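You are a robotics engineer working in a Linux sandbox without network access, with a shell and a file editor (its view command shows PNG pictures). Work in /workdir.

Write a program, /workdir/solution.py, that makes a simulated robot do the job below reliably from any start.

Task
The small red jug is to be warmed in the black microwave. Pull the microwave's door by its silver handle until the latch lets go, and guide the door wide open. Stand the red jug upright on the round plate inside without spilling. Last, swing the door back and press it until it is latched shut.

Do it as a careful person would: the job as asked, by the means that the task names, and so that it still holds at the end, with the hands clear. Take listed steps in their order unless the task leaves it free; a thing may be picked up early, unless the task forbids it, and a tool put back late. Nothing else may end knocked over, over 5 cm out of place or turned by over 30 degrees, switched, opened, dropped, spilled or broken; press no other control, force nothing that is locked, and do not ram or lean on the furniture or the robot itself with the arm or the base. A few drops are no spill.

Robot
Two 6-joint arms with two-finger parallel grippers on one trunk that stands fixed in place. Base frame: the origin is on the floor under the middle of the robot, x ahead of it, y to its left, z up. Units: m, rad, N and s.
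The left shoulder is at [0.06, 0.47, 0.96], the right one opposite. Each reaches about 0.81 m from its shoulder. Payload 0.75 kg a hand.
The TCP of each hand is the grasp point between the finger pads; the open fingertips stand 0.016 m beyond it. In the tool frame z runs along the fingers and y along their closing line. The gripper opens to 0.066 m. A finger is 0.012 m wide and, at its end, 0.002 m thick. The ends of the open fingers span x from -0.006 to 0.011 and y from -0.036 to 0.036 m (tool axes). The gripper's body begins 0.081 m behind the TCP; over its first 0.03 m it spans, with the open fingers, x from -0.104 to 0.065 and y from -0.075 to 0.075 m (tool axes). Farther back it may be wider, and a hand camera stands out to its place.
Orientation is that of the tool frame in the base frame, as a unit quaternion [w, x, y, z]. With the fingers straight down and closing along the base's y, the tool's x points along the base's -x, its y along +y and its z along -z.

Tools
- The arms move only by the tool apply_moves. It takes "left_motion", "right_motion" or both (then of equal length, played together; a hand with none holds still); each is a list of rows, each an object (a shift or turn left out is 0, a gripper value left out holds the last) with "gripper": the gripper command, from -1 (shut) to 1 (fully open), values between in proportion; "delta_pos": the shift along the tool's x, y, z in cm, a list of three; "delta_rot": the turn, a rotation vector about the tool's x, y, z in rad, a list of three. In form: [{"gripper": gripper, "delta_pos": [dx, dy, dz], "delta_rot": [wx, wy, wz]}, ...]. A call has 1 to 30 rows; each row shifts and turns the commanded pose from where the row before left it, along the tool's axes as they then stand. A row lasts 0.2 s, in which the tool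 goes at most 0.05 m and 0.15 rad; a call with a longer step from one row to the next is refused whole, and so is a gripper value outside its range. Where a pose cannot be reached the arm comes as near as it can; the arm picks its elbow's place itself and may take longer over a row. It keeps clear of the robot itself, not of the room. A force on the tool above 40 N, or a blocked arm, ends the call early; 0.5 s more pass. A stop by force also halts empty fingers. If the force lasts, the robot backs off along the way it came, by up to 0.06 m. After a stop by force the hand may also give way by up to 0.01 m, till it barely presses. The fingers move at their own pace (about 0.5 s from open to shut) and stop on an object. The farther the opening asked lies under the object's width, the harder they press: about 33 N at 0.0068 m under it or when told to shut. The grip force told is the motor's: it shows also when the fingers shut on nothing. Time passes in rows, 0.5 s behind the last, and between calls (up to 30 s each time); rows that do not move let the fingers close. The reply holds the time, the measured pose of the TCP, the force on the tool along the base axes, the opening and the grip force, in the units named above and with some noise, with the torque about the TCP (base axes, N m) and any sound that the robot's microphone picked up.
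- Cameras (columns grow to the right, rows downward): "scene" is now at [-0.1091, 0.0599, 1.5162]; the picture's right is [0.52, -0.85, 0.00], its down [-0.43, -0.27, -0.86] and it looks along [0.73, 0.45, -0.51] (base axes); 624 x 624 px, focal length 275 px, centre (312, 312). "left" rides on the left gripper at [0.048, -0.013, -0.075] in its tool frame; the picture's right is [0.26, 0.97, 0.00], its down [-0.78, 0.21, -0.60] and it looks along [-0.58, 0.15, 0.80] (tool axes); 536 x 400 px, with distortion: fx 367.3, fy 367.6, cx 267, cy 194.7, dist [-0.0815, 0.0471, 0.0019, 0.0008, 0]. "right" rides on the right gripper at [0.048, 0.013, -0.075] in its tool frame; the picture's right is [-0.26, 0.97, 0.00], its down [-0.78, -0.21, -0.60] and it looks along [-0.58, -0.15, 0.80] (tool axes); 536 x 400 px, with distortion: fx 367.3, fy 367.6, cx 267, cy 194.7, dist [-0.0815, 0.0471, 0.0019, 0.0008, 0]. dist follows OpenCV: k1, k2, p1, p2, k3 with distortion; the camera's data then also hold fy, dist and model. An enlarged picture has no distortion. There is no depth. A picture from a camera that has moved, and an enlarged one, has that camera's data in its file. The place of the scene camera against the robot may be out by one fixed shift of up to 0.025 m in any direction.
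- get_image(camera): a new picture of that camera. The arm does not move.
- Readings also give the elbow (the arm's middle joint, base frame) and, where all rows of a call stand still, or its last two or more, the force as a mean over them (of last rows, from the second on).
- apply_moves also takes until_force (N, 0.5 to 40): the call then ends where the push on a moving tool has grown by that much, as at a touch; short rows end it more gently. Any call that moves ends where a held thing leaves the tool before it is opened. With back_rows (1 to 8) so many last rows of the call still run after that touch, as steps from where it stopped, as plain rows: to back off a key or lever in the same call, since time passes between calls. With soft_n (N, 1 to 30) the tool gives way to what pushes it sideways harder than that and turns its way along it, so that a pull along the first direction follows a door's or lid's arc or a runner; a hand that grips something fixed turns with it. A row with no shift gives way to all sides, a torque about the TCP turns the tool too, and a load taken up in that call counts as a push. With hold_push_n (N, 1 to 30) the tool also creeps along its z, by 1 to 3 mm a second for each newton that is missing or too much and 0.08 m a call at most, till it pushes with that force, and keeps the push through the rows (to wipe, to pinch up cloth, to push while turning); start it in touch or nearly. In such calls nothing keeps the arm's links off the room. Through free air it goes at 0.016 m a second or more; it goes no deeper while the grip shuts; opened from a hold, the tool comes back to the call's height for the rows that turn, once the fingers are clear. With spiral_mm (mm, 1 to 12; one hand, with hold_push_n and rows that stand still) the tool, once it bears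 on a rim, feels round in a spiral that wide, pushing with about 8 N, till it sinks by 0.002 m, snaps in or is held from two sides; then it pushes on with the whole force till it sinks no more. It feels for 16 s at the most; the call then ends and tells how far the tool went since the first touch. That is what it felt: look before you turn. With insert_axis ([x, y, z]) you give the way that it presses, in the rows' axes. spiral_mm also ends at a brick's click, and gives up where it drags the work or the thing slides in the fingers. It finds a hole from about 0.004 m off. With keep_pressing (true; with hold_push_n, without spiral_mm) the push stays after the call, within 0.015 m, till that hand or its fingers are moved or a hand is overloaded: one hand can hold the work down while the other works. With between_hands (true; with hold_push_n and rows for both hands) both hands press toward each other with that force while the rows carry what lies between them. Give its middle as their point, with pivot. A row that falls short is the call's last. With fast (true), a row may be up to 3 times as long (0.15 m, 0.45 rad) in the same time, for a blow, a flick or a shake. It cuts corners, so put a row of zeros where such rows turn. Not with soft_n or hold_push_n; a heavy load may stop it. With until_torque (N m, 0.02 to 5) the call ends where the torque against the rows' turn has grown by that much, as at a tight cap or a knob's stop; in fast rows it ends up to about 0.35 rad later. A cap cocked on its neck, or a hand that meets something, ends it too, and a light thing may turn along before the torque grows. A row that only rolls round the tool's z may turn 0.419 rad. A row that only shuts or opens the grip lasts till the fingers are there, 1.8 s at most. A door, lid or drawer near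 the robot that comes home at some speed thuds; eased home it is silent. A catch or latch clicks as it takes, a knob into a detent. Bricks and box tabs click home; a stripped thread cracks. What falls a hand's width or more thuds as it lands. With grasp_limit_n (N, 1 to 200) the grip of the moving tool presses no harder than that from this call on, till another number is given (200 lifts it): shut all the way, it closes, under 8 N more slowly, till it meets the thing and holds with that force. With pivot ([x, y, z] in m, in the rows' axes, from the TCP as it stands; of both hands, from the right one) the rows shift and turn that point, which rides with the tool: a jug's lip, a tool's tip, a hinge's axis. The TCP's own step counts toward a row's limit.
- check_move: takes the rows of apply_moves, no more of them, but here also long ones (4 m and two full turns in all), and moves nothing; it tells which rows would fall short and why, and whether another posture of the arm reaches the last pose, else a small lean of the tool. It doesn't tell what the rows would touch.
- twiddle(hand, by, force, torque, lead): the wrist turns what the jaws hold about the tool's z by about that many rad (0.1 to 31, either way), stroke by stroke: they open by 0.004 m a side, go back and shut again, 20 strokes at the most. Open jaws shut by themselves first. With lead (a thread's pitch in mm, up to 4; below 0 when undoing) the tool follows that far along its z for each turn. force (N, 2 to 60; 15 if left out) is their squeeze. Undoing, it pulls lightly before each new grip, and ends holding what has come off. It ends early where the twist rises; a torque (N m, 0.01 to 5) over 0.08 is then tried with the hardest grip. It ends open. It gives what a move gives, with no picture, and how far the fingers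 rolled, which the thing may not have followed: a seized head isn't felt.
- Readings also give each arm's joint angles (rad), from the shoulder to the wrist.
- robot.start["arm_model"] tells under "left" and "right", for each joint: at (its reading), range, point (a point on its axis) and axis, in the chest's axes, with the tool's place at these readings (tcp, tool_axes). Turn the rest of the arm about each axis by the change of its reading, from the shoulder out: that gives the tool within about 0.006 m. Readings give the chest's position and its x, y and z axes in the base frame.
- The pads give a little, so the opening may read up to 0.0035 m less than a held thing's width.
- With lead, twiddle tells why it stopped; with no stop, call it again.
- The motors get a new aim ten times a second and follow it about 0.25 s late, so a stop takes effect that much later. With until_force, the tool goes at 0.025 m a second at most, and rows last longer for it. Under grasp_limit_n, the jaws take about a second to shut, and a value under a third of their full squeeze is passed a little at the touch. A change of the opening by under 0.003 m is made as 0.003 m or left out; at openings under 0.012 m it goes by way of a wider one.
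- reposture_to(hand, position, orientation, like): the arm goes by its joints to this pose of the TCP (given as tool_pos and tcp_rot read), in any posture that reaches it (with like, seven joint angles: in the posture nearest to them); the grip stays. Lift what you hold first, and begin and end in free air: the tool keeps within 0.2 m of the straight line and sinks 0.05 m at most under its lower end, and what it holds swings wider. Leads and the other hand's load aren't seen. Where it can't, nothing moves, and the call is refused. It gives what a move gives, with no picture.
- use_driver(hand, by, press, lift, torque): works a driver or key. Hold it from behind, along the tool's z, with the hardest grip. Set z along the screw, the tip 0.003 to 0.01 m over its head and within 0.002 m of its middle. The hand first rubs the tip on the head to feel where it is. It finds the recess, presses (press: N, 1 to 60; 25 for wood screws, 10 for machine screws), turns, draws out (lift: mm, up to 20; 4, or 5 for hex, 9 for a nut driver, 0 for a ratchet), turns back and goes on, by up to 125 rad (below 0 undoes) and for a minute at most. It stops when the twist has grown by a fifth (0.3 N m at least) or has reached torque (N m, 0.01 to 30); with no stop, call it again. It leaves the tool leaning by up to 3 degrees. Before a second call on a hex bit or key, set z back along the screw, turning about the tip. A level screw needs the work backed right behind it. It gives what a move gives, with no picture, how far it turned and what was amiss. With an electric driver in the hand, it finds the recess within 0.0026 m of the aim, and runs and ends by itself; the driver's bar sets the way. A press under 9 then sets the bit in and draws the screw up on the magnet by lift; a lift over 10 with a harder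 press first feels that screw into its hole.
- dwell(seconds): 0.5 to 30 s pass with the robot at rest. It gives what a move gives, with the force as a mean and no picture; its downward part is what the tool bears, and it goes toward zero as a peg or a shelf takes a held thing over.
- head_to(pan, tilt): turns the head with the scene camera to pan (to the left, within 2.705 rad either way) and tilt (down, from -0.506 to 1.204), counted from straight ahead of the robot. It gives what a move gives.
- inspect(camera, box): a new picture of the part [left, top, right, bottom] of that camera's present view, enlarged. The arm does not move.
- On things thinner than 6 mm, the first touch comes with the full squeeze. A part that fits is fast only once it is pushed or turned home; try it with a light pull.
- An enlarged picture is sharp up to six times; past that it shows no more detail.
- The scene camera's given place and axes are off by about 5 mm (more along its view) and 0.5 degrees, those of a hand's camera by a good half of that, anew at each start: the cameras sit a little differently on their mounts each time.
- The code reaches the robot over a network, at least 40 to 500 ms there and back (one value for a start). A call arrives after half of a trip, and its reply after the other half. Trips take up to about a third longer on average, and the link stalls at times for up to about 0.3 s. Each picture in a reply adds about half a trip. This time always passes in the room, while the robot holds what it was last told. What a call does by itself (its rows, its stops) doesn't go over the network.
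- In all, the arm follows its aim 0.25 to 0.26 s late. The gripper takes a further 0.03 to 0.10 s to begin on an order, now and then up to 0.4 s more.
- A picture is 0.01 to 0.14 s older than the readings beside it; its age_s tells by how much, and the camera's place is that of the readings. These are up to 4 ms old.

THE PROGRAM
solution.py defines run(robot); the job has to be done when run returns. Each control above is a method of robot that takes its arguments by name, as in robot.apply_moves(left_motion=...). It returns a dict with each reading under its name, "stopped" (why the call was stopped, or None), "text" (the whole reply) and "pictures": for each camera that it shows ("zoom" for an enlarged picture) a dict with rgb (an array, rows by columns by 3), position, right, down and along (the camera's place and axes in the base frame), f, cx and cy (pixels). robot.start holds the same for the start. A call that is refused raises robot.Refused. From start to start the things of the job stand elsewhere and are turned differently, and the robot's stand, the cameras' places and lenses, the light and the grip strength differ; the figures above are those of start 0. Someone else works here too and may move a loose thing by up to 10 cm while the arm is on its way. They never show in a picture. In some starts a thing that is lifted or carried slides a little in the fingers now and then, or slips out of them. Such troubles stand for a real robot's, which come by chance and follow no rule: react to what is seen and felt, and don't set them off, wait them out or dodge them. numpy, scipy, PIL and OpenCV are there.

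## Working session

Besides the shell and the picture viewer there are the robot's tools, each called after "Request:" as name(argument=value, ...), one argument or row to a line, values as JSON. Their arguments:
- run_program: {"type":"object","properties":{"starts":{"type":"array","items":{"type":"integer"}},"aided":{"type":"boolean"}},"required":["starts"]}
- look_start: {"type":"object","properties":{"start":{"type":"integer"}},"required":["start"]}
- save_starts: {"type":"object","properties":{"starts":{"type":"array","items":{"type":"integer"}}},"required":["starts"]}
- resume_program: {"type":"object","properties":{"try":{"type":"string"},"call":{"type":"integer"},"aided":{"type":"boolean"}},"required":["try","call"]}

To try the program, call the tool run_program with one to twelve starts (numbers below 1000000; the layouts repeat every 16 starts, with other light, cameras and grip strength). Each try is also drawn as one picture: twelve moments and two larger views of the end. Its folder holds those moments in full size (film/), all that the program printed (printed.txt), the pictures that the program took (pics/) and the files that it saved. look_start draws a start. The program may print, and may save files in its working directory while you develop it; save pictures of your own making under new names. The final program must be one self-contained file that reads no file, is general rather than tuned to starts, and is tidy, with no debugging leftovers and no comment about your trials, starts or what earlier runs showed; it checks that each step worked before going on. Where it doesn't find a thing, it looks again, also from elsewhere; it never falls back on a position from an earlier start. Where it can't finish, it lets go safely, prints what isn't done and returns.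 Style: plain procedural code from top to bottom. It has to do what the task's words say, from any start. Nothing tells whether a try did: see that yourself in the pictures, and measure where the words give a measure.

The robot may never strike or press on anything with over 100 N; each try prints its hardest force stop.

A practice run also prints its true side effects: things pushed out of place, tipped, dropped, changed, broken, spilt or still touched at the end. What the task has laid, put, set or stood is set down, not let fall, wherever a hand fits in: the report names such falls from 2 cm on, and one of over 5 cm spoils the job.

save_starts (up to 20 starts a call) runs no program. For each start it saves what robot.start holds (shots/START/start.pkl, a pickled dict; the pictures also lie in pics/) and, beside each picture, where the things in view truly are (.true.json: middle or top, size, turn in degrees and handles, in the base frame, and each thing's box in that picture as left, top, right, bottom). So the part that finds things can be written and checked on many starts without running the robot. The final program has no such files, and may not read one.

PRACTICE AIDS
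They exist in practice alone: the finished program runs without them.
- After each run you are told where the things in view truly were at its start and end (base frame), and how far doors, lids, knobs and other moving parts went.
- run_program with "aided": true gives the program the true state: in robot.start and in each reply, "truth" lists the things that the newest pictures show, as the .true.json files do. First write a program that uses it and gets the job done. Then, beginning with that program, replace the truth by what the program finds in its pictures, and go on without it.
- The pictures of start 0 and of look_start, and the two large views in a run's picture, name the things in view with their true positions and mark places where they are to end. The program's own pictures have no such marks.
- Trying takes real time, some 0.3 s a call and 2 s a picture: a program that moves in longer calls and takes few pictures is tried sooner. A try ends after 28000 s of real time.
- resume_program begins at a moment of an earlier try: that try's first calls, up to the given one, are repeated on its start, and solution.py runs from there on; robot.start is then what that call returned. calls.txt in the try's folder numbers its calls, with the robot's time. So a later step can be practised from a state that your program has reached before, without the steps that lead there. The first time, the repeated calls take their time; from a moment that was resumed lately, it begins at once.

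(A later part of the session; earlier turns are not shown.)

View /workdir/m.png

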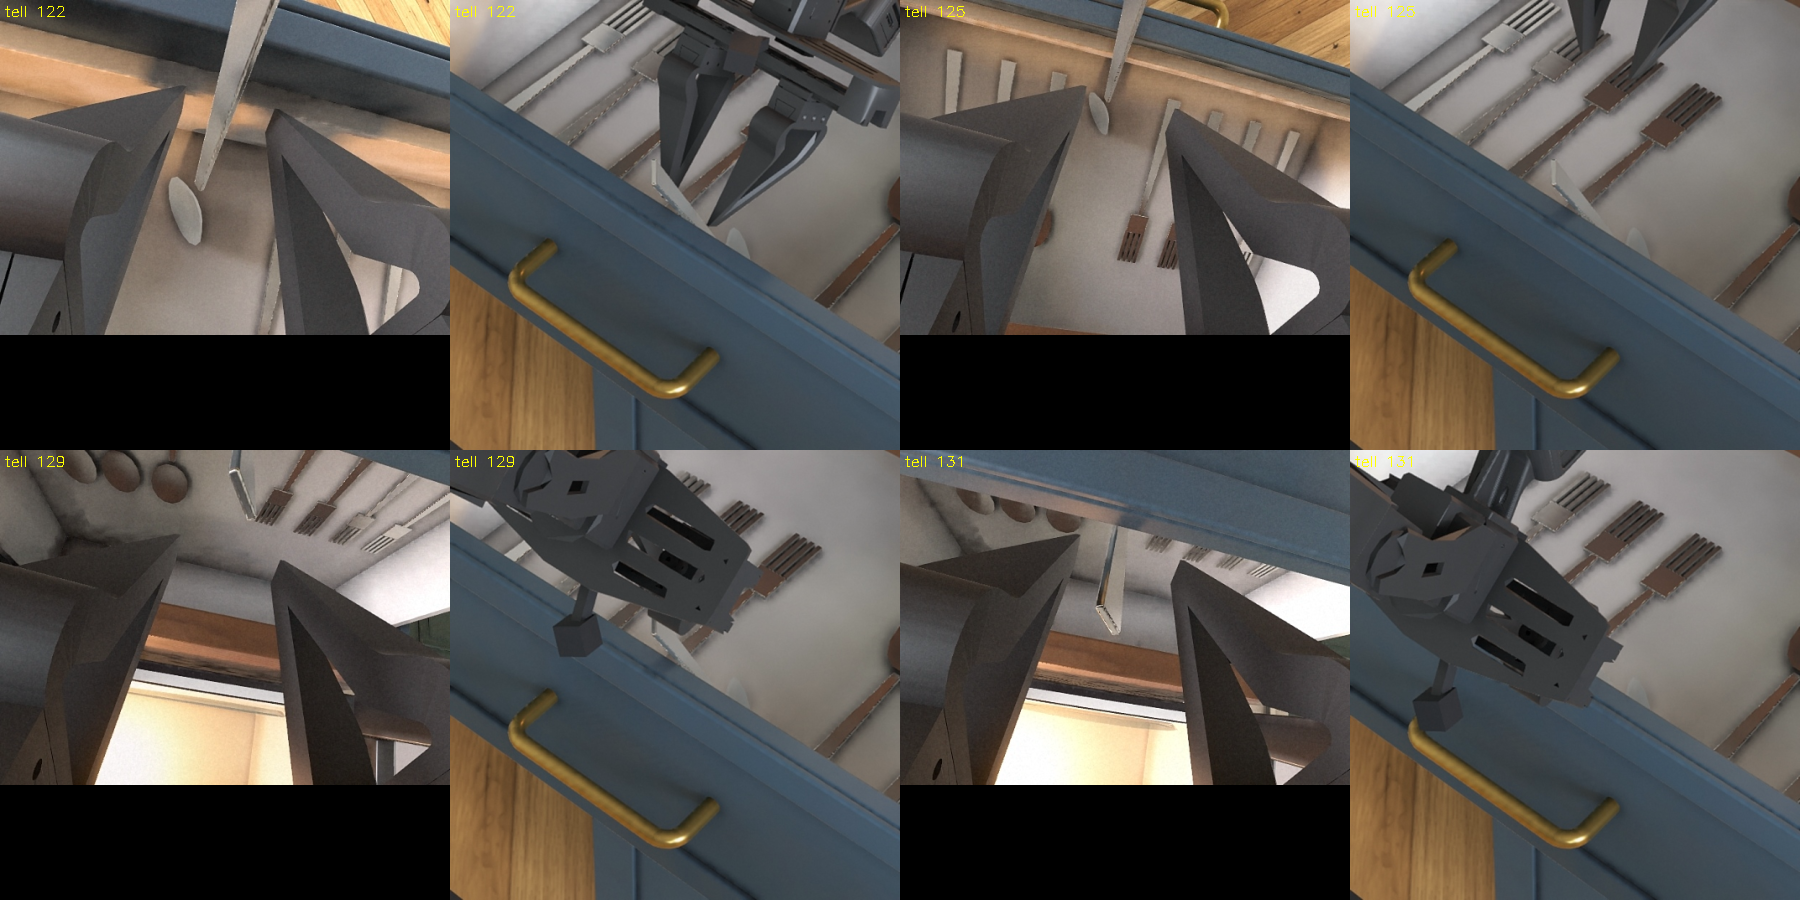

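Request:
resume_program(
  try="037_start76",
  call=79,
  aided=true,
)

```text
start 76: the program ran to its end; ended at 189 s after 46 calls; force stops 0; side effects: best spoon was pushed out of place; sideboard drawer1 was changed; best spoon is still touched; picture: runs/039_start76/film.png
truly, at the start (base frame, m): microwave door middle [0.646, 0.436, 1.011], turned to 0.0 degrees (shut 0.0, open 100.0); starter culture jug middle [0.861, 0.221, 1.183], turned -124.0 degrees; microwave time dial middle [0.621, 0.192, 1.017], turned to -0.0 degrees (shut 0.0, open 330.0)
truly, at the end (base frame, m): microwave door middle [0.445, 0.614, 1.011], turned to 91.5 degrees (shut 0.0, open 100.0); starter culture jug middle [0.9, 0.419, 1.183], turned -168.0 degrees; microwave plate top [0.826, 0.428, 0.912], turned -90.0 degrees; spoon middle [0.741, 0.525, 1.177], turned 3.0 degrees; microwave turntable middle [0.826, 0.428, 0.908], turned to 0.0 degrees (shut 0.0, open 90.0); microwave time dial middle [0.621, 0.192, 1.017], turned to -0.0 degrees (shut 0.0, open 330.0); microwave stop button middle [0.63, 0.214, 0.909], slid to -0.0 (shut 0.0, open 0.002)
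truly, parts that move: microwave door turns from 0 (shut) to 100 (open) degrees: 0 at the start, 0 to 91.5 on the way, 91.5 at the end; microwave time dial turns from 0 (shut) to 330 (open) degrees: -0 at the start, -0 to -0 on the way, -0 at the end; microwave stop button slides from 0 (shut) to 2 (open) mm: -0 at the start, -0 to -0 on the way, -0 at the end; microwave start button slides from 0 (shut) to 2 (open) mm: -0 at the start, -0 to -0 on the way, -0 at the end; microwave turntable turns from 0 (shut) to 90 (open) degrees: 0 at the start, 0 to 0 on the way, 0 at the end; rice cooker heat dial turns from 210 (shut) to 0 (open) degrees: 210 at the start, 210 to 210 on the way, 210 at the end; second sideboard drawer slides from 0 (shut) to 320 (open) mm: 0 at the start, 0 to 0 on the way, 0 at the end; first sideboard drawer slides from 0 (shut) to 320 (open) mm: 0 at the start, 0 to 231.7 on the way, 231.6 at the end
-1 jug 0.8439 -16.2 -124.0 0
-1    spoon 0.8028 -23.2 -23.0 18 [1.147, 1.214] 0.7242 1.2022
0 jug 0.8496 -14.7 -130.0 0
0    spoon 0.8039 -18.6 -19.0 17 [1.145, 1.21] 0.7254 1.2
0.25 jug 0.8562 -13.5 -137.0 0
0.25    spoon 0.8047 -17.1 -18.0 16 [1.145, 1.207] 0.7249 1.1966
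0.5 jug 0.8635 -12.4 -147.0 0
0.5    spoon 0.8036 -15.6 -16.0 17 [1.145, 1.208] 0.7246 1.1987
0.75 jug 0.8658 -11.5 -156.0 0
0.75    spoon 0.8038 -14.3 -15.0 17 [1.146, 1.209] 0.7242 1.1991
1 jug 0.863 -10.1 -156.0 0
1    spoon 0.8034 -12.9 -14.0 17 [1.145, 1.209] 0.7242 1.1995
2 jug 0.8534 -7.6 -151.0 0
2    spoon 0.79 -10.4 -12.0 15 [1.148, 1.203] 0.7094 1.1937
3 jug 0.8523 -5.4 -156.0 0
3    spoon 0.7716 -8.0 -9.0 15 [1.146, 1.204] 0.6913 1.1943
4 jug 0.856 -3.4 -166.0 0
4    spoon 0.7543 -5.4 -7.0 16 [1.146, 1.205] 0.6735 1.1948
5 jug 0.8579 -3.2 -168.0 0
5    spoon 0.7359 -2.9 -4.0 16 [1.146, 1.206] 0.6558 1.1958
6 jug 0.8579 -3.2 -168.0 0
6    spoon 0.718 -0.4 -1.0 16 [1.146, 1.205] 0.6373 1.1957
7 jug 0.8579 -3.2 -168.0 0
7    spoon 0.7005 2.1 1.0 16 [1.146, 1.205] 0.6197 1.196
8 jug 0.8579 -3.2 -168.0 0
8    spoon 0.6832 4.6 3.0 16 [1.147, 1.207] 0.602 1.1968
```

```bash
cd /workdir/runs; for r in 025* 027* 037*; do echo -n "$r "; grep -m1 calibrated $r/trace.txt | cut -d' ' -f3- | tr -s ' ' | cut -d']' -f1-3; done; grep -E "view|tips|calibrated|oven" 037_start76/trace.txt | cut -c1-600
```

```text
025_start34 13.35 [ 1.3207 -0.3026 -0.2296 -3.5454 1.4843 1.1461] [-0.5692 -0.1507 0.9566] [-0.0023 0.0025 -0.0001 0.0031 0.0025 0.0013
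025_start36 32.83 [-0.3136 0.0949 -0.114 1.3144 -1.6706 2.1538] [-0.5791 -0.1551 0.9593] [ 0.0005 -0.0005 -0.0005 -0.0057 0.0049 0.0011
025_start37 7.134 [-0.6699 0.1054 0.1168 1.8368 -0.8357 0.2342] [-0.574 -0.1539 0.9598] [ 0.0018 0.0011 -0.005 0.0008 0.0023 0.0008
025_start41 13 [ 2.1138 0.0544 -0.2531 -5.7648 0.2862 -1.9577] [-0.5722 -0.1487 0.9595] [-0.002 0. 0.0028 0.0044 0.0019 -0.0011
025_start44 16.02 [ 0.5586 0.4957 -0.1751 -2.2421 -2.3931 3.8893] [-0.5826 -0.1503 0.9635] [-0.0013 0.002 -0.0025 0.0078 0.0049 0.001 
025_start45 11.31 [-0.7369 0.1295 0.3974 2.2339 0.154 0.6731] [-0.5697 -0.154 0.9618] [-0.0007 -0.0012 0.0006 -0.0002 0.003 0.0006
027_start34 13.89 [ 1.2986 -0.3865 -0.1972 -3.5369 1.4994 1.1838] [-0.5692 -0.151 0.956 ] [-0.0023 0.0025 -0.0001 0.0028 0.0025 0.0014
027_start37 5.438 [-0.6913 0.1283 0.1198 1.8511 -0.8721 0.2296] [-0.5743 -0.154 0.9599] [ 0.0018 0.001 -0.0047 0.0009 0.0019 0.001 
027_start41 12.34 [ 2.2104 -0.009 -0.157 -5.7223 0.1148 -1.9458] [-0.5731 -0.1495 0.9589] [-0.0018 0. 0.0029 0.0041 0.0004 -0.0009
027_start44 15.7 [ 0.6222 0.4598 -0.1635 -2.263 -2.3947 3.928 ] [-0.5826 -0.1507 0.9632] [-0.0012 0.002 -0.0026 0.008 0.0048 0.0011
027_start48 10.91 [ 0.5145 -0.0808 -0.2563 -1.6264 1.522 0.987 ] [-0.5683 -0.1523 0.9573] [ 0.0003 0.0009 -0.0022 -0.0028 -0.0042 0.0018
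027_start51 9.873 [ 0.9679 -0.0413 0.0444 -2.4637 0.9108 -2.2549] [-0.5682 -0.2508 0.9587] [-0.0021 0.0022 0.0023 0.0025 0.006 0.0003
027_start54 9.976 [ 0.1862 -0.0967 -0.0776 1.5127 -0.4589 0.9725] [-0.5743 -0.1551 0.9576] [-0.0027 0.0009 0.0003 0.0049 -0.003 0.0021
027_start55 7.893 [ 0.262 0.105 -0.0439 -0.6391 0.1939 -0.5927] [-0.5716 -0.2524 0.9595] [-0.0003 0.0032 -0.0003 0.0005 0.0001 0.0016
027_start58 23.34 [ 0.0503 0.3803 -0.4731 -0.1667 -0.2873 0.6326] [-0.575 -0.2512 0.9589] [-0.0022 0.0013 0.0038 0.0004 0.008 -0.0009
027_start59 9.443 [ 1.081 0.1092 -0.151 -2.0036 -1.9182 -0.0017] [-0.5801 -0.2521 0.9592] [-0.0019 0.0024 0.004 0.0001 0.0044 -0. 
027_start62 6.516 [ 0.0951 0.2936 -0.0908 -1.0324 0.9567 2.3725] [-0.5694 -0.2512 0.9618] [ 0.0002 -0.0019 0.0024 0.0025 -0.0012 0.0007
027_start63 7.894 [-0.62 0.2025 -0.2289 0.2413 1.0104 -4.1289] [-0.2548 -0.5055 0.9582] [-0.0025 0.0008 0.0037 0.0007 0.0082 0.0004
037_start64 10.79 [ 0.6924 -0.052 -0.2605 -1.5948 1.4522 1.009 ] [-0.5671 -0.1506 0.9575] [ 0.0007 0.0016 -0.0026 -0.002 0.0012 0.0003
037_start65 8.727 [-0.3286 0.1578 0.0271 1.2292 -2.0963 -1.5311] [-0.5779 -0.2537 0.961 ] [ 0.0047 0.0013 -0.0043 -0.0026 -0.0037 -0.0011
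037_start66 14.95 [ 0.6578 -0.1606 -0.3558 -3.5537 1.437 1.15 ] [-0.5683 -0.1492 0.9568] [0.002 0.0018 0.0025 0.0065 0.0002 0.0024
037_start67 9.861 [ 1.0997 -0.0736 -0.0636 -2.5071 0.9557 -2.2398] [-0.5689 -0.2507 0.9588] [-0.0032 -0.0003 -0.0019 0.0015 0.002 0.0006
037_start68 9.752 [ 0.4341 0.0577 -0.0133 1.2747 -1.7109 2.1968] [-0.5782 -0.1541 0.9596] [-0.0014 0.0014 -0.0036 0.0018 0.0059 0.003 
037_start69 7.03 [-0.4593 0.1913 0.1862 1.9178 -0.9322 0.6356] [-0.5745 -0.154 0.9612] [ 0.0028 -0.0002 -0.0015 -0.0024 0.0013 0.0005
037_start70 15.36 [-0.093 -0.0079 -0.1564 1.4491 -0.3873 0.9538] [-0.5732 -0.1544 0.9584] [ 0.0019 0.0017 0.0003 -0.0011 0.0094 0.0039
037_start71 4.932 [ 0.2762 0.1782 -0.1187 -0.7075 0.2303 -0.7559] [-0.5712 -0.2516 0.9595] [ 0.0008 -0.0017 -0.0049 -0.0046 0.0039 -0.0002
037_start73 11.04 [ 1.8463 -0.0645 -0.0806 -5.7065 0.1135 -1.8825] [-0.5722 -0.1496 0.959 ] [-0.0014 -0.0021 0.0008 0.0014 -0.0019 0.0015
037_start74 5.5 [-0.1072 0.0124 0.0525 -0.1518 -0.5836 0.6517] [-0.5733 -0.2521 0.9593] [-0.0007 -0.0004 0.0013 0.0053 0.0023 0.0015
037_start75 11.8 [ 0.1547 0.3413 -0.3733 -2.0387 -1.8296 -0.2644] [-0.5798 -0.2494 0.9609] [-0.0053 0.0029 0.0035 0.0027 0.0058 0. 
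037_start76 16.99 [ 1.0774 0.2926 -0.1874 -2.2073 -2.2829 3.9325] [-0.582 -0.1508 0.9619] [0.0005 0.0006 0.0003 0.0084 0.006 0.0032
13 oven [-0.5801 -0.1613  0.96  ] [-0.0045  0.      0.      0.      0.      0.    ] [-0.7622 -0.561   1.5044]
18 view [-0.23, -0.43, 1.02] ['clock', 'time', 'keys', 'logo'] 1.217
19 view [-0.28, -0.36, 1.04] ['clock', 'time', 'keys', 'logo'] 0.2617
22 view [-0.16, -0.18, 1.08] [] inf
28 view [-0.14, -0.54, 0.97] ['clock', 'time', 'keys', 'logo'] 0.0285
31 view [-0.2, -0.54, 1.21] ['clock', 'time', 'keys', 'logo'] 0.07608
36 view [-0.16, -0.35, 1.04] ['clock', 'time', 'keys'] 0.04471
38 view [-0.14, -0.44, 1.1] ['clock', 'time', 'keys', 'logo'] 0.05572
41 tips 2
41 calibrated 16.99 [ 1.0774  0.2926 -0.1874 -2.2073 -2.2829  3.9325] [-0.582  -0.1508  0.9619] [0.0005 0.0006 0.0003 0.0084 0.006  0.0032] [-0.1 -0.   0.1 -0.4  0.2 -0.9 -0.3 -0.5  0.4  0.3  0.  -0.   1.1 -0.2  0.9 -0.   0.8  0.7  1.   0.2  0.7 -1.2  1.4  0.1 -1.4 -0.4 -0.7 -0.2 -0.1 -0.3 -0.7  0.6  0.2  0.3 -0.1 -0.2 -0.2 -0.2 -1.2  0.1 -1.1 -0.5 -0.8  0.4 -1.1  1.   0.6  0.1 -0.
```

```bash
cd /workdir; cat b.sh; cat rs.sh; wc -l dev/src/*.py; ls runs 2>/dev/null | tail -20; ls
```

```text
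#!/bin/bash
cd /workdir/dev/src; /workdir/mk.sh $(ls [a-w]_*.py) x_log.py $1
#!/bin/bash
# rs.sh RUN TAG runfile : build a resume program with the embedded state; prints the call number
cd /workdir; python3 - "$@" <<'P'
import sys,base64,zlib,re
r,tag=sys.argv[1:3]
b=base64.b64encode(zlib.compress(open(f'runs/{r}/state_{tag}.pkl','rb').read())).decode()
open('dev/src/y_state.py','w').write(f'''
def restore(robot):
    begin(robot)
    vars(job).update(pickle.loads(zlib.decompress(base64.b64decode("{b}"))))
''')
t=[float(l.split()[0]) for l in open(f'runs/{r}/trace.txt') if 'snapshot '+tag in l][-1]
print([l.strip() for l in open(f'runs/{r}/calls.txt') if re.match(r'\d+ [\d.]+ s',l) and abs(float(l.split()[1])-t)<2])
P
cd dev/src; /workdir/mk.sh $(ls [a-w]_*.py) x_log.py y_state.py $3
   43 dev/src/a_head.py
  102 dev/src/b_arm.py
   70 dev/src/c_room.py
  204 dev/src/d_move.py
   20 dev/src/e10.py
   14 dev/src/e11.py
   12 dev/src/e12.py
    7 dev/src/e13.py
   56 dev/src/e14.py
   13 dev/src/e15.py
   25 dev/src/e16.py
   24 dev/src/e9.py
   99 dev/src/e_see.py
  170 dev/src/f_oven.py
   92 dev/src/g_door.py
  156 dev/src/h_findjug.py
  138 dev/src/i_carry.py
   71 dev/src/j_drawer.py
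  189 dev/src/k_spoon.py
   59 dev/src/m_run.py
   15 dev/src/r1.py
   19 dev/src/r2.py
   21 dev/src/r3.py
    5 dev/src/r4.py
   35 dev/src/r5.py
   26 dev/src/x_log.py
    4 dev/src/y_state.py
 1689 total
031_start51
032_start34
033_start54
034_start54
035_start54
036_start54
037_start64
037_start65
037_start66
037_start67
037_start68
037_start69
037_start70
037_start71
037_start73
037_start74
037_start75
037_start76
038_start71
039_start76
__pycache__
b.sh
dev
m.png
m1.png
mk.sh
mont.py
pics
rs.sh
runs
shots
solution.py
start0
```

```bash
cd /workdir/dev/src; cat a_head.py b_arm.py c_room.py d_move.py
```

```text
"""Open the microwave, stand the red jug on its plate and latch the door again.

Places are given in the oven's frame: the origin is on the floor under the door's hinge, x points
into the oven, y to its left and z up. A pose is a pair of the TCP's place and the tool's axes.
"""
from contextlib import suppress
from types import SimpleNamespace

import cv2
import numpy as np
from scipy.optimize import least_squares, minimize
from scipy.spatial.transform import Rotation

DEG = np.pi / 180
X, Y, Z = np.eye(3)
job = SimpleNamespace()


def require(holds, trouble):
    if not holds:
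        raise RuntimeError(trouble)


def about(axis, angle):
    c, s = np.cos(angle), np.sin(angle)
    if axis == 'x':
        return np.array([[1, 0, 0], [0, c, -s], [0, s, c]])
    if axis == 'y':
        return np.array([[c, 0, s], [0, 1, 0], [-s, 0, c]])
    return np.array([[c, -s, 0], [s, c, 0], [0, 0, 1]])


def wrap(angle):
    return (angle + np.pi) % (2 * np.pi) - np.pi


def heading(yaw):
    return np.array([np.cos(yaw), np.sin(yaw), 0.0])


def turn_between(axes, other):
    return Rotation.from_matrix(axes.T @ other).as_rotvec()


# ---------------------------------------------------------------- the arm's geometry

UPPER_ARM, FOREARM, HAND, ELBOW_SET = 0.3059, 0.3, 0.2, 0.1974
FINGERTIP = 0.016
LONGEST = 0.6045
JOINT_LOW = np.array([-2.95, -1.75, 0.3, -2.95, -1.75, -2.95])
JOINT_HIGH = np.array([2.95, 1.17, 3.0, 2.95, 2.12, 2.95])
LEVEL = np.array([[0.0, 0, 1], [0, 1, 0], [-1, 0, 0]])


def facing(yaw, pitch, roll=0.0):
    """Tool axes for fingers that point along yaw and downward by pitch."""
    return about('z', yaw) @ about('y', pitch) @ LEVEL @ about('z', roll)


def bearing(point):
    return np.arctan2(point[1] - job.shoulder[1], point[0] - job.shoulder[0])


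def distance(point):
    return np.hypot(point[0] - job.shoulder[0], point[1] - job.shoulder[1])


def span(pose):
    """How far the wrist is from the shoulder."""
    return np.linalg.norm(pose[0] - HAND * pose[1][:, 2] - job.shoulder)


def links(q, shoulder):
    """The elbow, the wrist, and the axes of the waist, the rolled forearm and the tool."""
    waist = about('z', q[0])
    elbow = shoulder + UPPER_ARM * waist @ about('y', q[1] + ELBOW_SET - np.pi / 2)[:, 0]
    forearm = waist @ about('y', q[1] + q[2] - np.pi / 2) @ about('x', q[3])
    tool = forearm @ about('y', q[4]) @ about('x', q[5]) @ LEVEL
    return elbow, elbow + FOREARM * forearm[:, 0], waist, forearm, tool


def pose_of(q, shoulder=None):
    _, wrist, _, _, tool = links(q, job.shoulder if shoulder is None else shoulder)
    return wrist + HAND * tool[:, 2], tool


def joints_for(pose, near, shoulder, damped):
    """Joint angles for a pose. Damped, the forearm is kept from spinning at a straight wrist."""
    place, axes = pose
    along = axes[:, 2]
    for _ in range(3 if damped else 1):
        wrist = place - HAND * along - shoulder
        far = np.clip(np.linalg.norm(wrist), 0.03, UPPER_ARM + FOREARM - 1e-4)
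        rise = np.arctan2(wrist[2], np.hypot(wrist[0], wrist[1]))
        upper = rise + np.arccos((UPPER_ARM ** 2 + far ** 2 - FOREARM ** 2) / (2 * UPPER_ARM * far))
        fore = rise - np.arccos((FOREARM ** 2 + far ** 2 - UPPER_ARM ** 2) / (2 * FOREARM * far))
        waist = near[0] + wrap(np.arctan2(wrist[1], wrist[0]) - near[0])
        frame = about('z', waist) @ about('y', -fore)
        z = frame.T @ axes[:, 2]
        share = min(1.0, (z[1] ** 2 + z[2] ** 2) / 0.03) if damped else 1.0
        roll = near[3] + share * wrap(2 * (np.arctan2(z[1], -z[2]) - near[3])) / 2
        if np.hypot(z[1], z[2]) < 1e-4:
            roll = near[3]
        pitch = np.arctan2(z[1] * np.sin(roll) - z[2] * np.cos(roll), z[0])
        frame = frame @ about('x', roll) @ about('y', pitch)
        along = frame[:, 0]
        if share == 1.0:
            break
    twist = np.arctan2(frame[:, 2] @ axes[:, 1], frame[:, 1] @ axes[:, 1])
    lift = np.pi / 2 - ELBOW_SET - upper
    return np.array([waist, lift, np.pi / 2 - lift - fore, roll, pitch, near[5] + wrap(twist - near[5])])


def solve(pose, near=None):
    """Joint angles that reach the pose, going on from near if it is given; None if there are none."""
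    if span(pose) > LONGEST:
        return None
    q = joints_for(pose, job.offsets if near is None else near, job.shoulder, near is not None)
    return q if np.all((JOINT_LOW < q - job.offsets) & (q - job.offsets < JOINT_HIGH)) else None


def joint_path(start, poses):
    """Joint angles along straight lines through the poses; None where the arm can't follow."""
    path, (place, axes) = [start], pose_of(start)
    for end, end_axes in poses:
        turn = turn_between(axes, end_axes)
        count = int(max(np.linalg.norm(end - place) / 0.01, np.linalg.norm(turn) / 0.04)) + 1
        for share in np.arange(1, count + 1) / count:
            pose = place + share * (end - place), axes @ Rotation.from_rotvec(share * turn).as_matrix()
            path.append(solve(pose, path[-1]))
            if path[-1] is None or np.abs(path[-1] - path[-2]).max() > 0.5:
                return None
        place, axes = end, end_axes
    return path


def joint_ramp(*stops):
    """Joint angles from stop to stop. The forearm rolls only while the wrist is bent."""
    path = [stops[0]]
    for start, end in zip(stops, stops[1:]):
        ramp = np.linspace(start, end, int(np.abs(end - start).max() / 0.025) + 2)[1:]
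        bent = np.cumsum(np.clip(np.abs(ramp[:, 4]) - 0.25, 0.001, 0.3))
        ramp[:, 3::2] = start[3::2] + np.outer(bent / bent[-1], (end - start)[3::2])
        path.extend(ramp)
    return path


# ---------------------------------------------------------------- the room

COUNTER_TOP, OVEN_TOP = 0.86, 1.15
PLATE = np.array([0.194, -0.195, 0.912])
FURNITURE = np.array([[[-0.06, -2.5, 0.0], [0.6, 0.06, COUNTER_TOP]],       # sideboard
                      [[0.028, -0.4, 0.8], [0.4, 0.0, PLATE[2]]],           # the oven's floor
                      [[0.028, -0.4, 1.127], [0.4, 0.0, OVEN_TOP]],         # roof
                      [[0.028, -0.025, 0.8], [0.4, 0.0, OVEN_TOP]],         # left wall
                      [[0.0, -0.489, 0.8], [0.4, -0.368, OVEN_TOP]],        # right wall
                      [[-0.02, -0.452, 0.995], [0.0, -0.41, 1.04]],         # dial
                      [[0.04, -0.95, 0.8], [0.4, -0.58, 1.12]],             # rice cooker
                      [[0.2, -2.5, 1.42], [0.6, 0.1, 2.0]]])                # shelves
DOOR = np.array([[[0.0, -0.374, 0.872], [0.028, 0.0, OVEN_TOP]],            # leaf
                 [[-0.045, -0.354, 0.915], [0.0, -0.34, 1.105]]])           # handle
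NOWHERE = np.zeros((2, 3))
PLATFORM = np.array([[[-1.0, -0.75, 0.0], [0.21, 0.75, 0.83]]])             # in the base frame
FOOT = np.array([[[-0.06, -0.06, -0.15], [0.06, 0.06, 0.08]]])              # round the shoulder
HAND_BALLS = np.array([[0.0, -0.06, -0.096, 0.023], [0.0, 0.0, -0.1, 0.032], [0.0, 0.06, -0.096, 0.023],
                       [0.046, -0.01, -0.082, 0.019], [0.046, 0.01, -0.082, 0.019],
                       [-0.077, 0.0, -0.112, 0.03], [-0.042, 0.0, -0.135, 0.022],
                       [0.0, 0.0, -0.15, 0.035], [0.0, 0.0, -0.2, 0.04]])
FINGER_BALLS = np.array([[0.002, 0.002, 0.01, 0.006], [0.0, 0.007, -0.012, 0.009],
                         [0.0, 0.012, -0.036, 0.014], [0.0, 0.016, -0.062, 0.018]])


def balls(q, opening):
    """Centres and radii of balls that cover the arm; those of the two fingers come first."""
    elbow, wrist, waist, _, tool = links(q, job.shoulder)
    upper_arm = 0.3 * waist @ about('y', q[1])[:, 2]
    finger = FINGER_BALLS + [0, opening / 2, 0, 0]
    hand = np.vstack([finger, finger * [1, -1, 1, 1], HAND_BALLS, job.load])
    share = np.linspace(0, 1, 7)[:, None]
    centres = np.vstack([wrist + (hand[:, :3] + HAND * Z) @ tool.T, elbow + share * (wrist - elbow),
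                         job.shoulder + share[2:] * upper_arm])
    return centres, np.r_[hand[:, 3], 0.045, [0.035] * 6, [0.025] * 4, 0.04]


def gap(points, boxes):
    beyond = np.maximum(boxes[:, 0] - points[:, None], points[:, None] - boxes[:, 1])
    return (np.linalg.norm(np.maximum(beyond, 0), axis=2) + np.minimum(beyond.max(2), 0)).min(1)


def clearance(q, opening=0.066, door=DOOR, angle=None, jug=True):
    centres, radii = balls(q, opening)
    drawer = [[-0.09 - job.drawer, -0.45, 0.68], [0.0, -0.01, 0.815]]
    gaps = np.minimum.reduce([gap(centres, np.array([*FURNITURE, drawer, job.jug_box if jug else NOWHERE])),
                              gap(centres @ about('z', -(job.door if angle is None else angle)), door),
                              gap((centres - job.shoulder) @ job.base_axes + job.read_shoulder, PLATFORM)])
    own_foot = gap(centres[:-12] - job.shoulder, FOOT) - radii[:-12]
    return min((gaps - radii).min(), own_foot.min())


def route(goal):
    """The shortest of many joint paths to the goal that keeps clear of the room."""
    start, dice = job.q, np.random.default_rng(0)
    need = min(0.025, clearance(start) - 0.004, clearance(goal) - 0.004)
    weight = np.array([1.5, 1.5, 1.0, 0.3, 0.6, 0.2])

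    def posture(like):
        return like * [1, 0, 0, 1, 0, 1] + dice.uniform([-0.4, -1.0, 0.7, 0, 0.3, 0], [0.4, 0.4, 2.4, 0, 2.0, 0])

    ways = [[start, goal]] + [[start, posture((start + goal) / 2), goal] for _ in range(150)]
    ways += [[start, posture(start), posture(goal), goal] for _ in range(600)]
    for way in sorted(ways, key=lambda stops: np.linalg.norm(np.diff(stops, axis=0) * weight, axis=1).sum()):
        path = joint_ramp(*way)
        if all(clearance(q) > need for q in path[::9] + path):
            return path
    require(False, 'there is no free way for the arm')

# ---------------------------------------------------------------- moving

def read_pose(reply):
    w, x, y, z = reply[job.hand + '_tcp_rot']
    return np.array(reply[job.hand + '_tool_pos']), Rotation.from_quat([x, y, z, w]).as_matrix()


def read_joints():
    """The joint angles as the motors read them, sharpened by the steadier reading of the pose."""
    mirror = -1 if job.hand == 'left' else 1
    rough = np.delete(job.reply[job.hand + '_joint angles'], 2) * [mirror, 1, 1, mirror, 1, mirror]
    return joints_for(read_pose(job.reply), rough, job.read_shoulder, True)


def true_pose():
    return pose_of(read_joints() + job.offsets)


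def holds(narrowest, widest):
    return narrowest < job.reply[job.hand + '_width'] < widest


def start_afresh():
    """Rows go on from the commanded pose, which isn't told. Set it to where the hand is."""
    job.aim, job.q, job.slip = read_pose(job.reply), read_joints() + job.offsets, np.zeros(6)
    pose = {'position': job.reply[job.hand + '_tool_pos'], 'orientation': job.reply[job.hand + '_tcp_rot']}
    with suppress(job.robot.Refused):
        job.reply = job.robot.reposture_to(hand=job.hand, like=job.reply[job.hand + '_joint angles'], **pose)
        trace('afresh', job.reply['stopped'], width(), read_joints() + job.offsets - job.q)


def send(rows):
    """One call of the arm. False if it was cut short."""
    job.reply = job.robot.apply_moves(**{job.hand + '_motion': rows})
    job.heard += ''.join(line for line in job.reply['text'].splitlines() if line.startswith('heard'))
    job.stopped = job.reply['stopped']
    if job.stopped or 'out of reach' in job.reply['text']:
        trace('cut', job.reply['stopped'], [l for l in job.reply['text'].splitlines() if 'reach' in l or 'stop' in l], len(rows), job.q, read_joints() + job.offsets)
        start_afresh()
        return False
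    record()
    return True


def friction_lead(q):
    """How far the command has to lie from q for the joints to stand there, by how they last moved."""
    lever = distance(links(q, job.shoulder)[1])
    friction = np.array([0.15, 0.44 + 1.5 * lever, 0.43, 0.2, 0.2, 0.2])
    sag = np.array([0, 3.2 * lever - 0.5, 0.3, 0, 0, 0])
    return (job.slip * friction - sag) * DEG + ((1 + job.slip) * job.trim[0] + (1 - job.slip) * job.trim[1]) / 2


def rows_along(path, pace):
    """The rows that take the command along a joint path, pace metres a row and finer at a straight wrist."""
    steps = []
    for before, q in zip(path, path[1:]):
        job.slip = np.clip(job.slip + (q - before) / 0.003, -1, 1)
        steps.append(q - job.offsets + friction_lead(q))
    poses = [pose_of(q, job.read_shoulder) for q in steps]
    rows, last = [], joints_for(job.aim, path[0] - job.offsets, job.read_shoulder, True)

    def size(k):
        turning = 0.05 if last[4] * steps[k][4] < 0.01 else 0.25
        return max(np.linalg.norm(poses[k][0] - job.aim[0]) / pace, np.abs(steps[k] - last)[:3].max() / turning,
                   np.linalg.norm(turn_between(job.aim[1], poses[k][1])) / min(0.14, 4 * pace),
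                   np.abs(steps[k] - last)[3:].max() / 0.25)

    for k, (place, axes) in enumerate(poses):
        if k + 1 < len(poses) and size(k + 1) <= 1:
            continue
        count = int(size(k)) + 1
        shift, turn = (place - job.aim[0]) / count, turn_between(job.aim[1], axes) / count
        for part in range(count):
            now = job.aim[1] @ Rotation.from_rotvec(part * turn).as_matrix()
            rows.append({'delta_pos': (100 * shift @ now).tolist(), 'delta_rot': turn.tolist()})
        job.aim, last = (place, axes), steps[k]
    return rows


def follow(path, pace=0.03, opening=None):
    """Drive along a joint path, taking it up again where the arm falls short. False if the arm was stopped."""
    for _ in range(3):
        rows, job.q = rows_along(path, pace), path[-1]
        if opening is not None:
            rows[0]['gripper'] = opening / 0.033 - 1
        if all(send(rows[k:k + 30]) for k in range(0, len(rows), 30)):
            return True
        if job.stopped:
            break
        ahead = min(np.abs(np.array(path) - job.q)[:, [0, 1, 2, 4]].sum(1).argmin() + 6, len(path) - 1)
        path = joint_ramp(job.q, path[ahead]) + path[ahead + 1:]
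    return False


def settle(within=0.0015):
    """Trim the command until the hand stands where the last move meant it to. False if it is held up."""
    place, axes = pose_of(job.q)
    for attempt in range(8):
        now, now_axes = true_pose()
        miss = max(np.linalg.norm(now - place), np.linalg.norm(turn_between(now_axes, axes)) / 6)
        if miss < within + 0.0004 * attempt:
            trace('settle', attempt, 1000 * miss, np.degrees(job.trim).round(2).tolist())
            return True
        error = job.q - read_joints() - job.offsets
        error += error[3] * max(1 - 2 * abs(job.q[4]), 0) * np.array([0, 0, 0, -1, 0, 1])
        shares = np.array([1 + job.slip, 1 - job.slip]) / 2
        job.trim = np.clip(job.trim + shares * np.clip(error, -0.012, 0.012), -0.025, 0.025)
        job.slip = np.where(np.abs(error) > 0.001, np.sign(error), job.slip)
        if not follow([job.q, job.q], 0.008):
            break
    trace('unsettled', attempt, 1000 * miss, np.degrees(job.trim).round(2).tolist())
    job.trim = np.zeros((2, 6))
    return False


def travel(pose, opening=None):
    """Go to a pose through free air."""
    goal = solve(pose)
    require(goal is not None, 'a pose is out of reach')
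    require(any(follow(route(goal), 0.04, opening) for _ in range(3)), 'the arm was stopped on its way')


def glide(*poses, pace=0.02, opening=None):
    """Go along straight lines through the poses. False if the arm was stopped."""
    path = joint_path(job.q, poses)
    if path is None:
        stops = [q for q in map(solve, poses) if q is not None]
        require(stops, 'a pose is out of reach')
        trace('no line', job.q, stops[0], stops[-1])
        path = joint_ramp(job.q, *stops)
    return follow(path, pace, opening)


def reach(*poses, **options):
    return glide(*poses, **options) and settle()


def carry(poses, pace):
    """Glide through the poses from the nearest one on, and once more if the arm is stopped but has lost nothing."""
    for _ in range(2):
        nearest = np.argmin([np.linalg.norm(place - pose_of(job.q)[0]) for place, _ in poses])
        if glide(*poses[nearest:], pace=pace):
            return True
        if holds(-1.0, 0.003):
            break
    return False


def touch_down(pose, above):
    """Lower the hand, from that far above the pose, till it follows no more.

    The higher it stalls, the farther the command goes on before that is taken for a touch.
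    """
    glide(moved(pose, above * Z), pace=0.01)
    for height in np.arange(above, -0.011, -0.003) - 0.003:
        before = true_pose()[0][2] - pose[0][2]
        glide(moved(pose, height * Z), pace=0.004)
        now = true_pose()[0][2] - pose[0][2]
        trace('down', 1000 * height, 1000 * (true_pose()[0] - pose[0]), job.reply[job.hand + '_ft_force'])
        if before - now < 0.001 and now - height > 0.0025 + np.clip(now, 0, 0.012):
            break


def hold(points, radii):
    """Count balls round these points as part of the hand."""
    place, axes = true_pose()
    job.load = np.c_[(np.reshape(points, (-1, 3)) - place) @ axes, radii]


def grip(opening):
    send([{'gripper': opening / 0.033 - 1}])


def shut_on(narrowest, widest):
    grip(0.0)
    return holds(narrowest, widest)


def let_go(opening):
    """Stop pressing or pulling, and open the fingers. Gives the hand's pose."""
    job.q, job.slip = read_joints() + job.offsets, np.zeros(6)
    follow([job.q, job.q])
    grip(opening)
    hold([], [])
    return pose_of(job.q)


def moved(pose, shift):
    return pose[0] + shift, pose[1]


def backed(pose, length):
    return moved(pose, -length * pose[1][:, 2])


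def in_plane(place, pitch):
    """The pose at a place with the fingers pointing straight away from the shoulder."""
    return place, facing(bearing(place), pitch)


def plane_line(places, pitch):
    return [in_plane(place, pitch) for start, end in zip(places, places[1:])
            for place in np.linspace(start, end, int(np.linalg.norm(end - start) / 0.02) + 2)[1:]]
```

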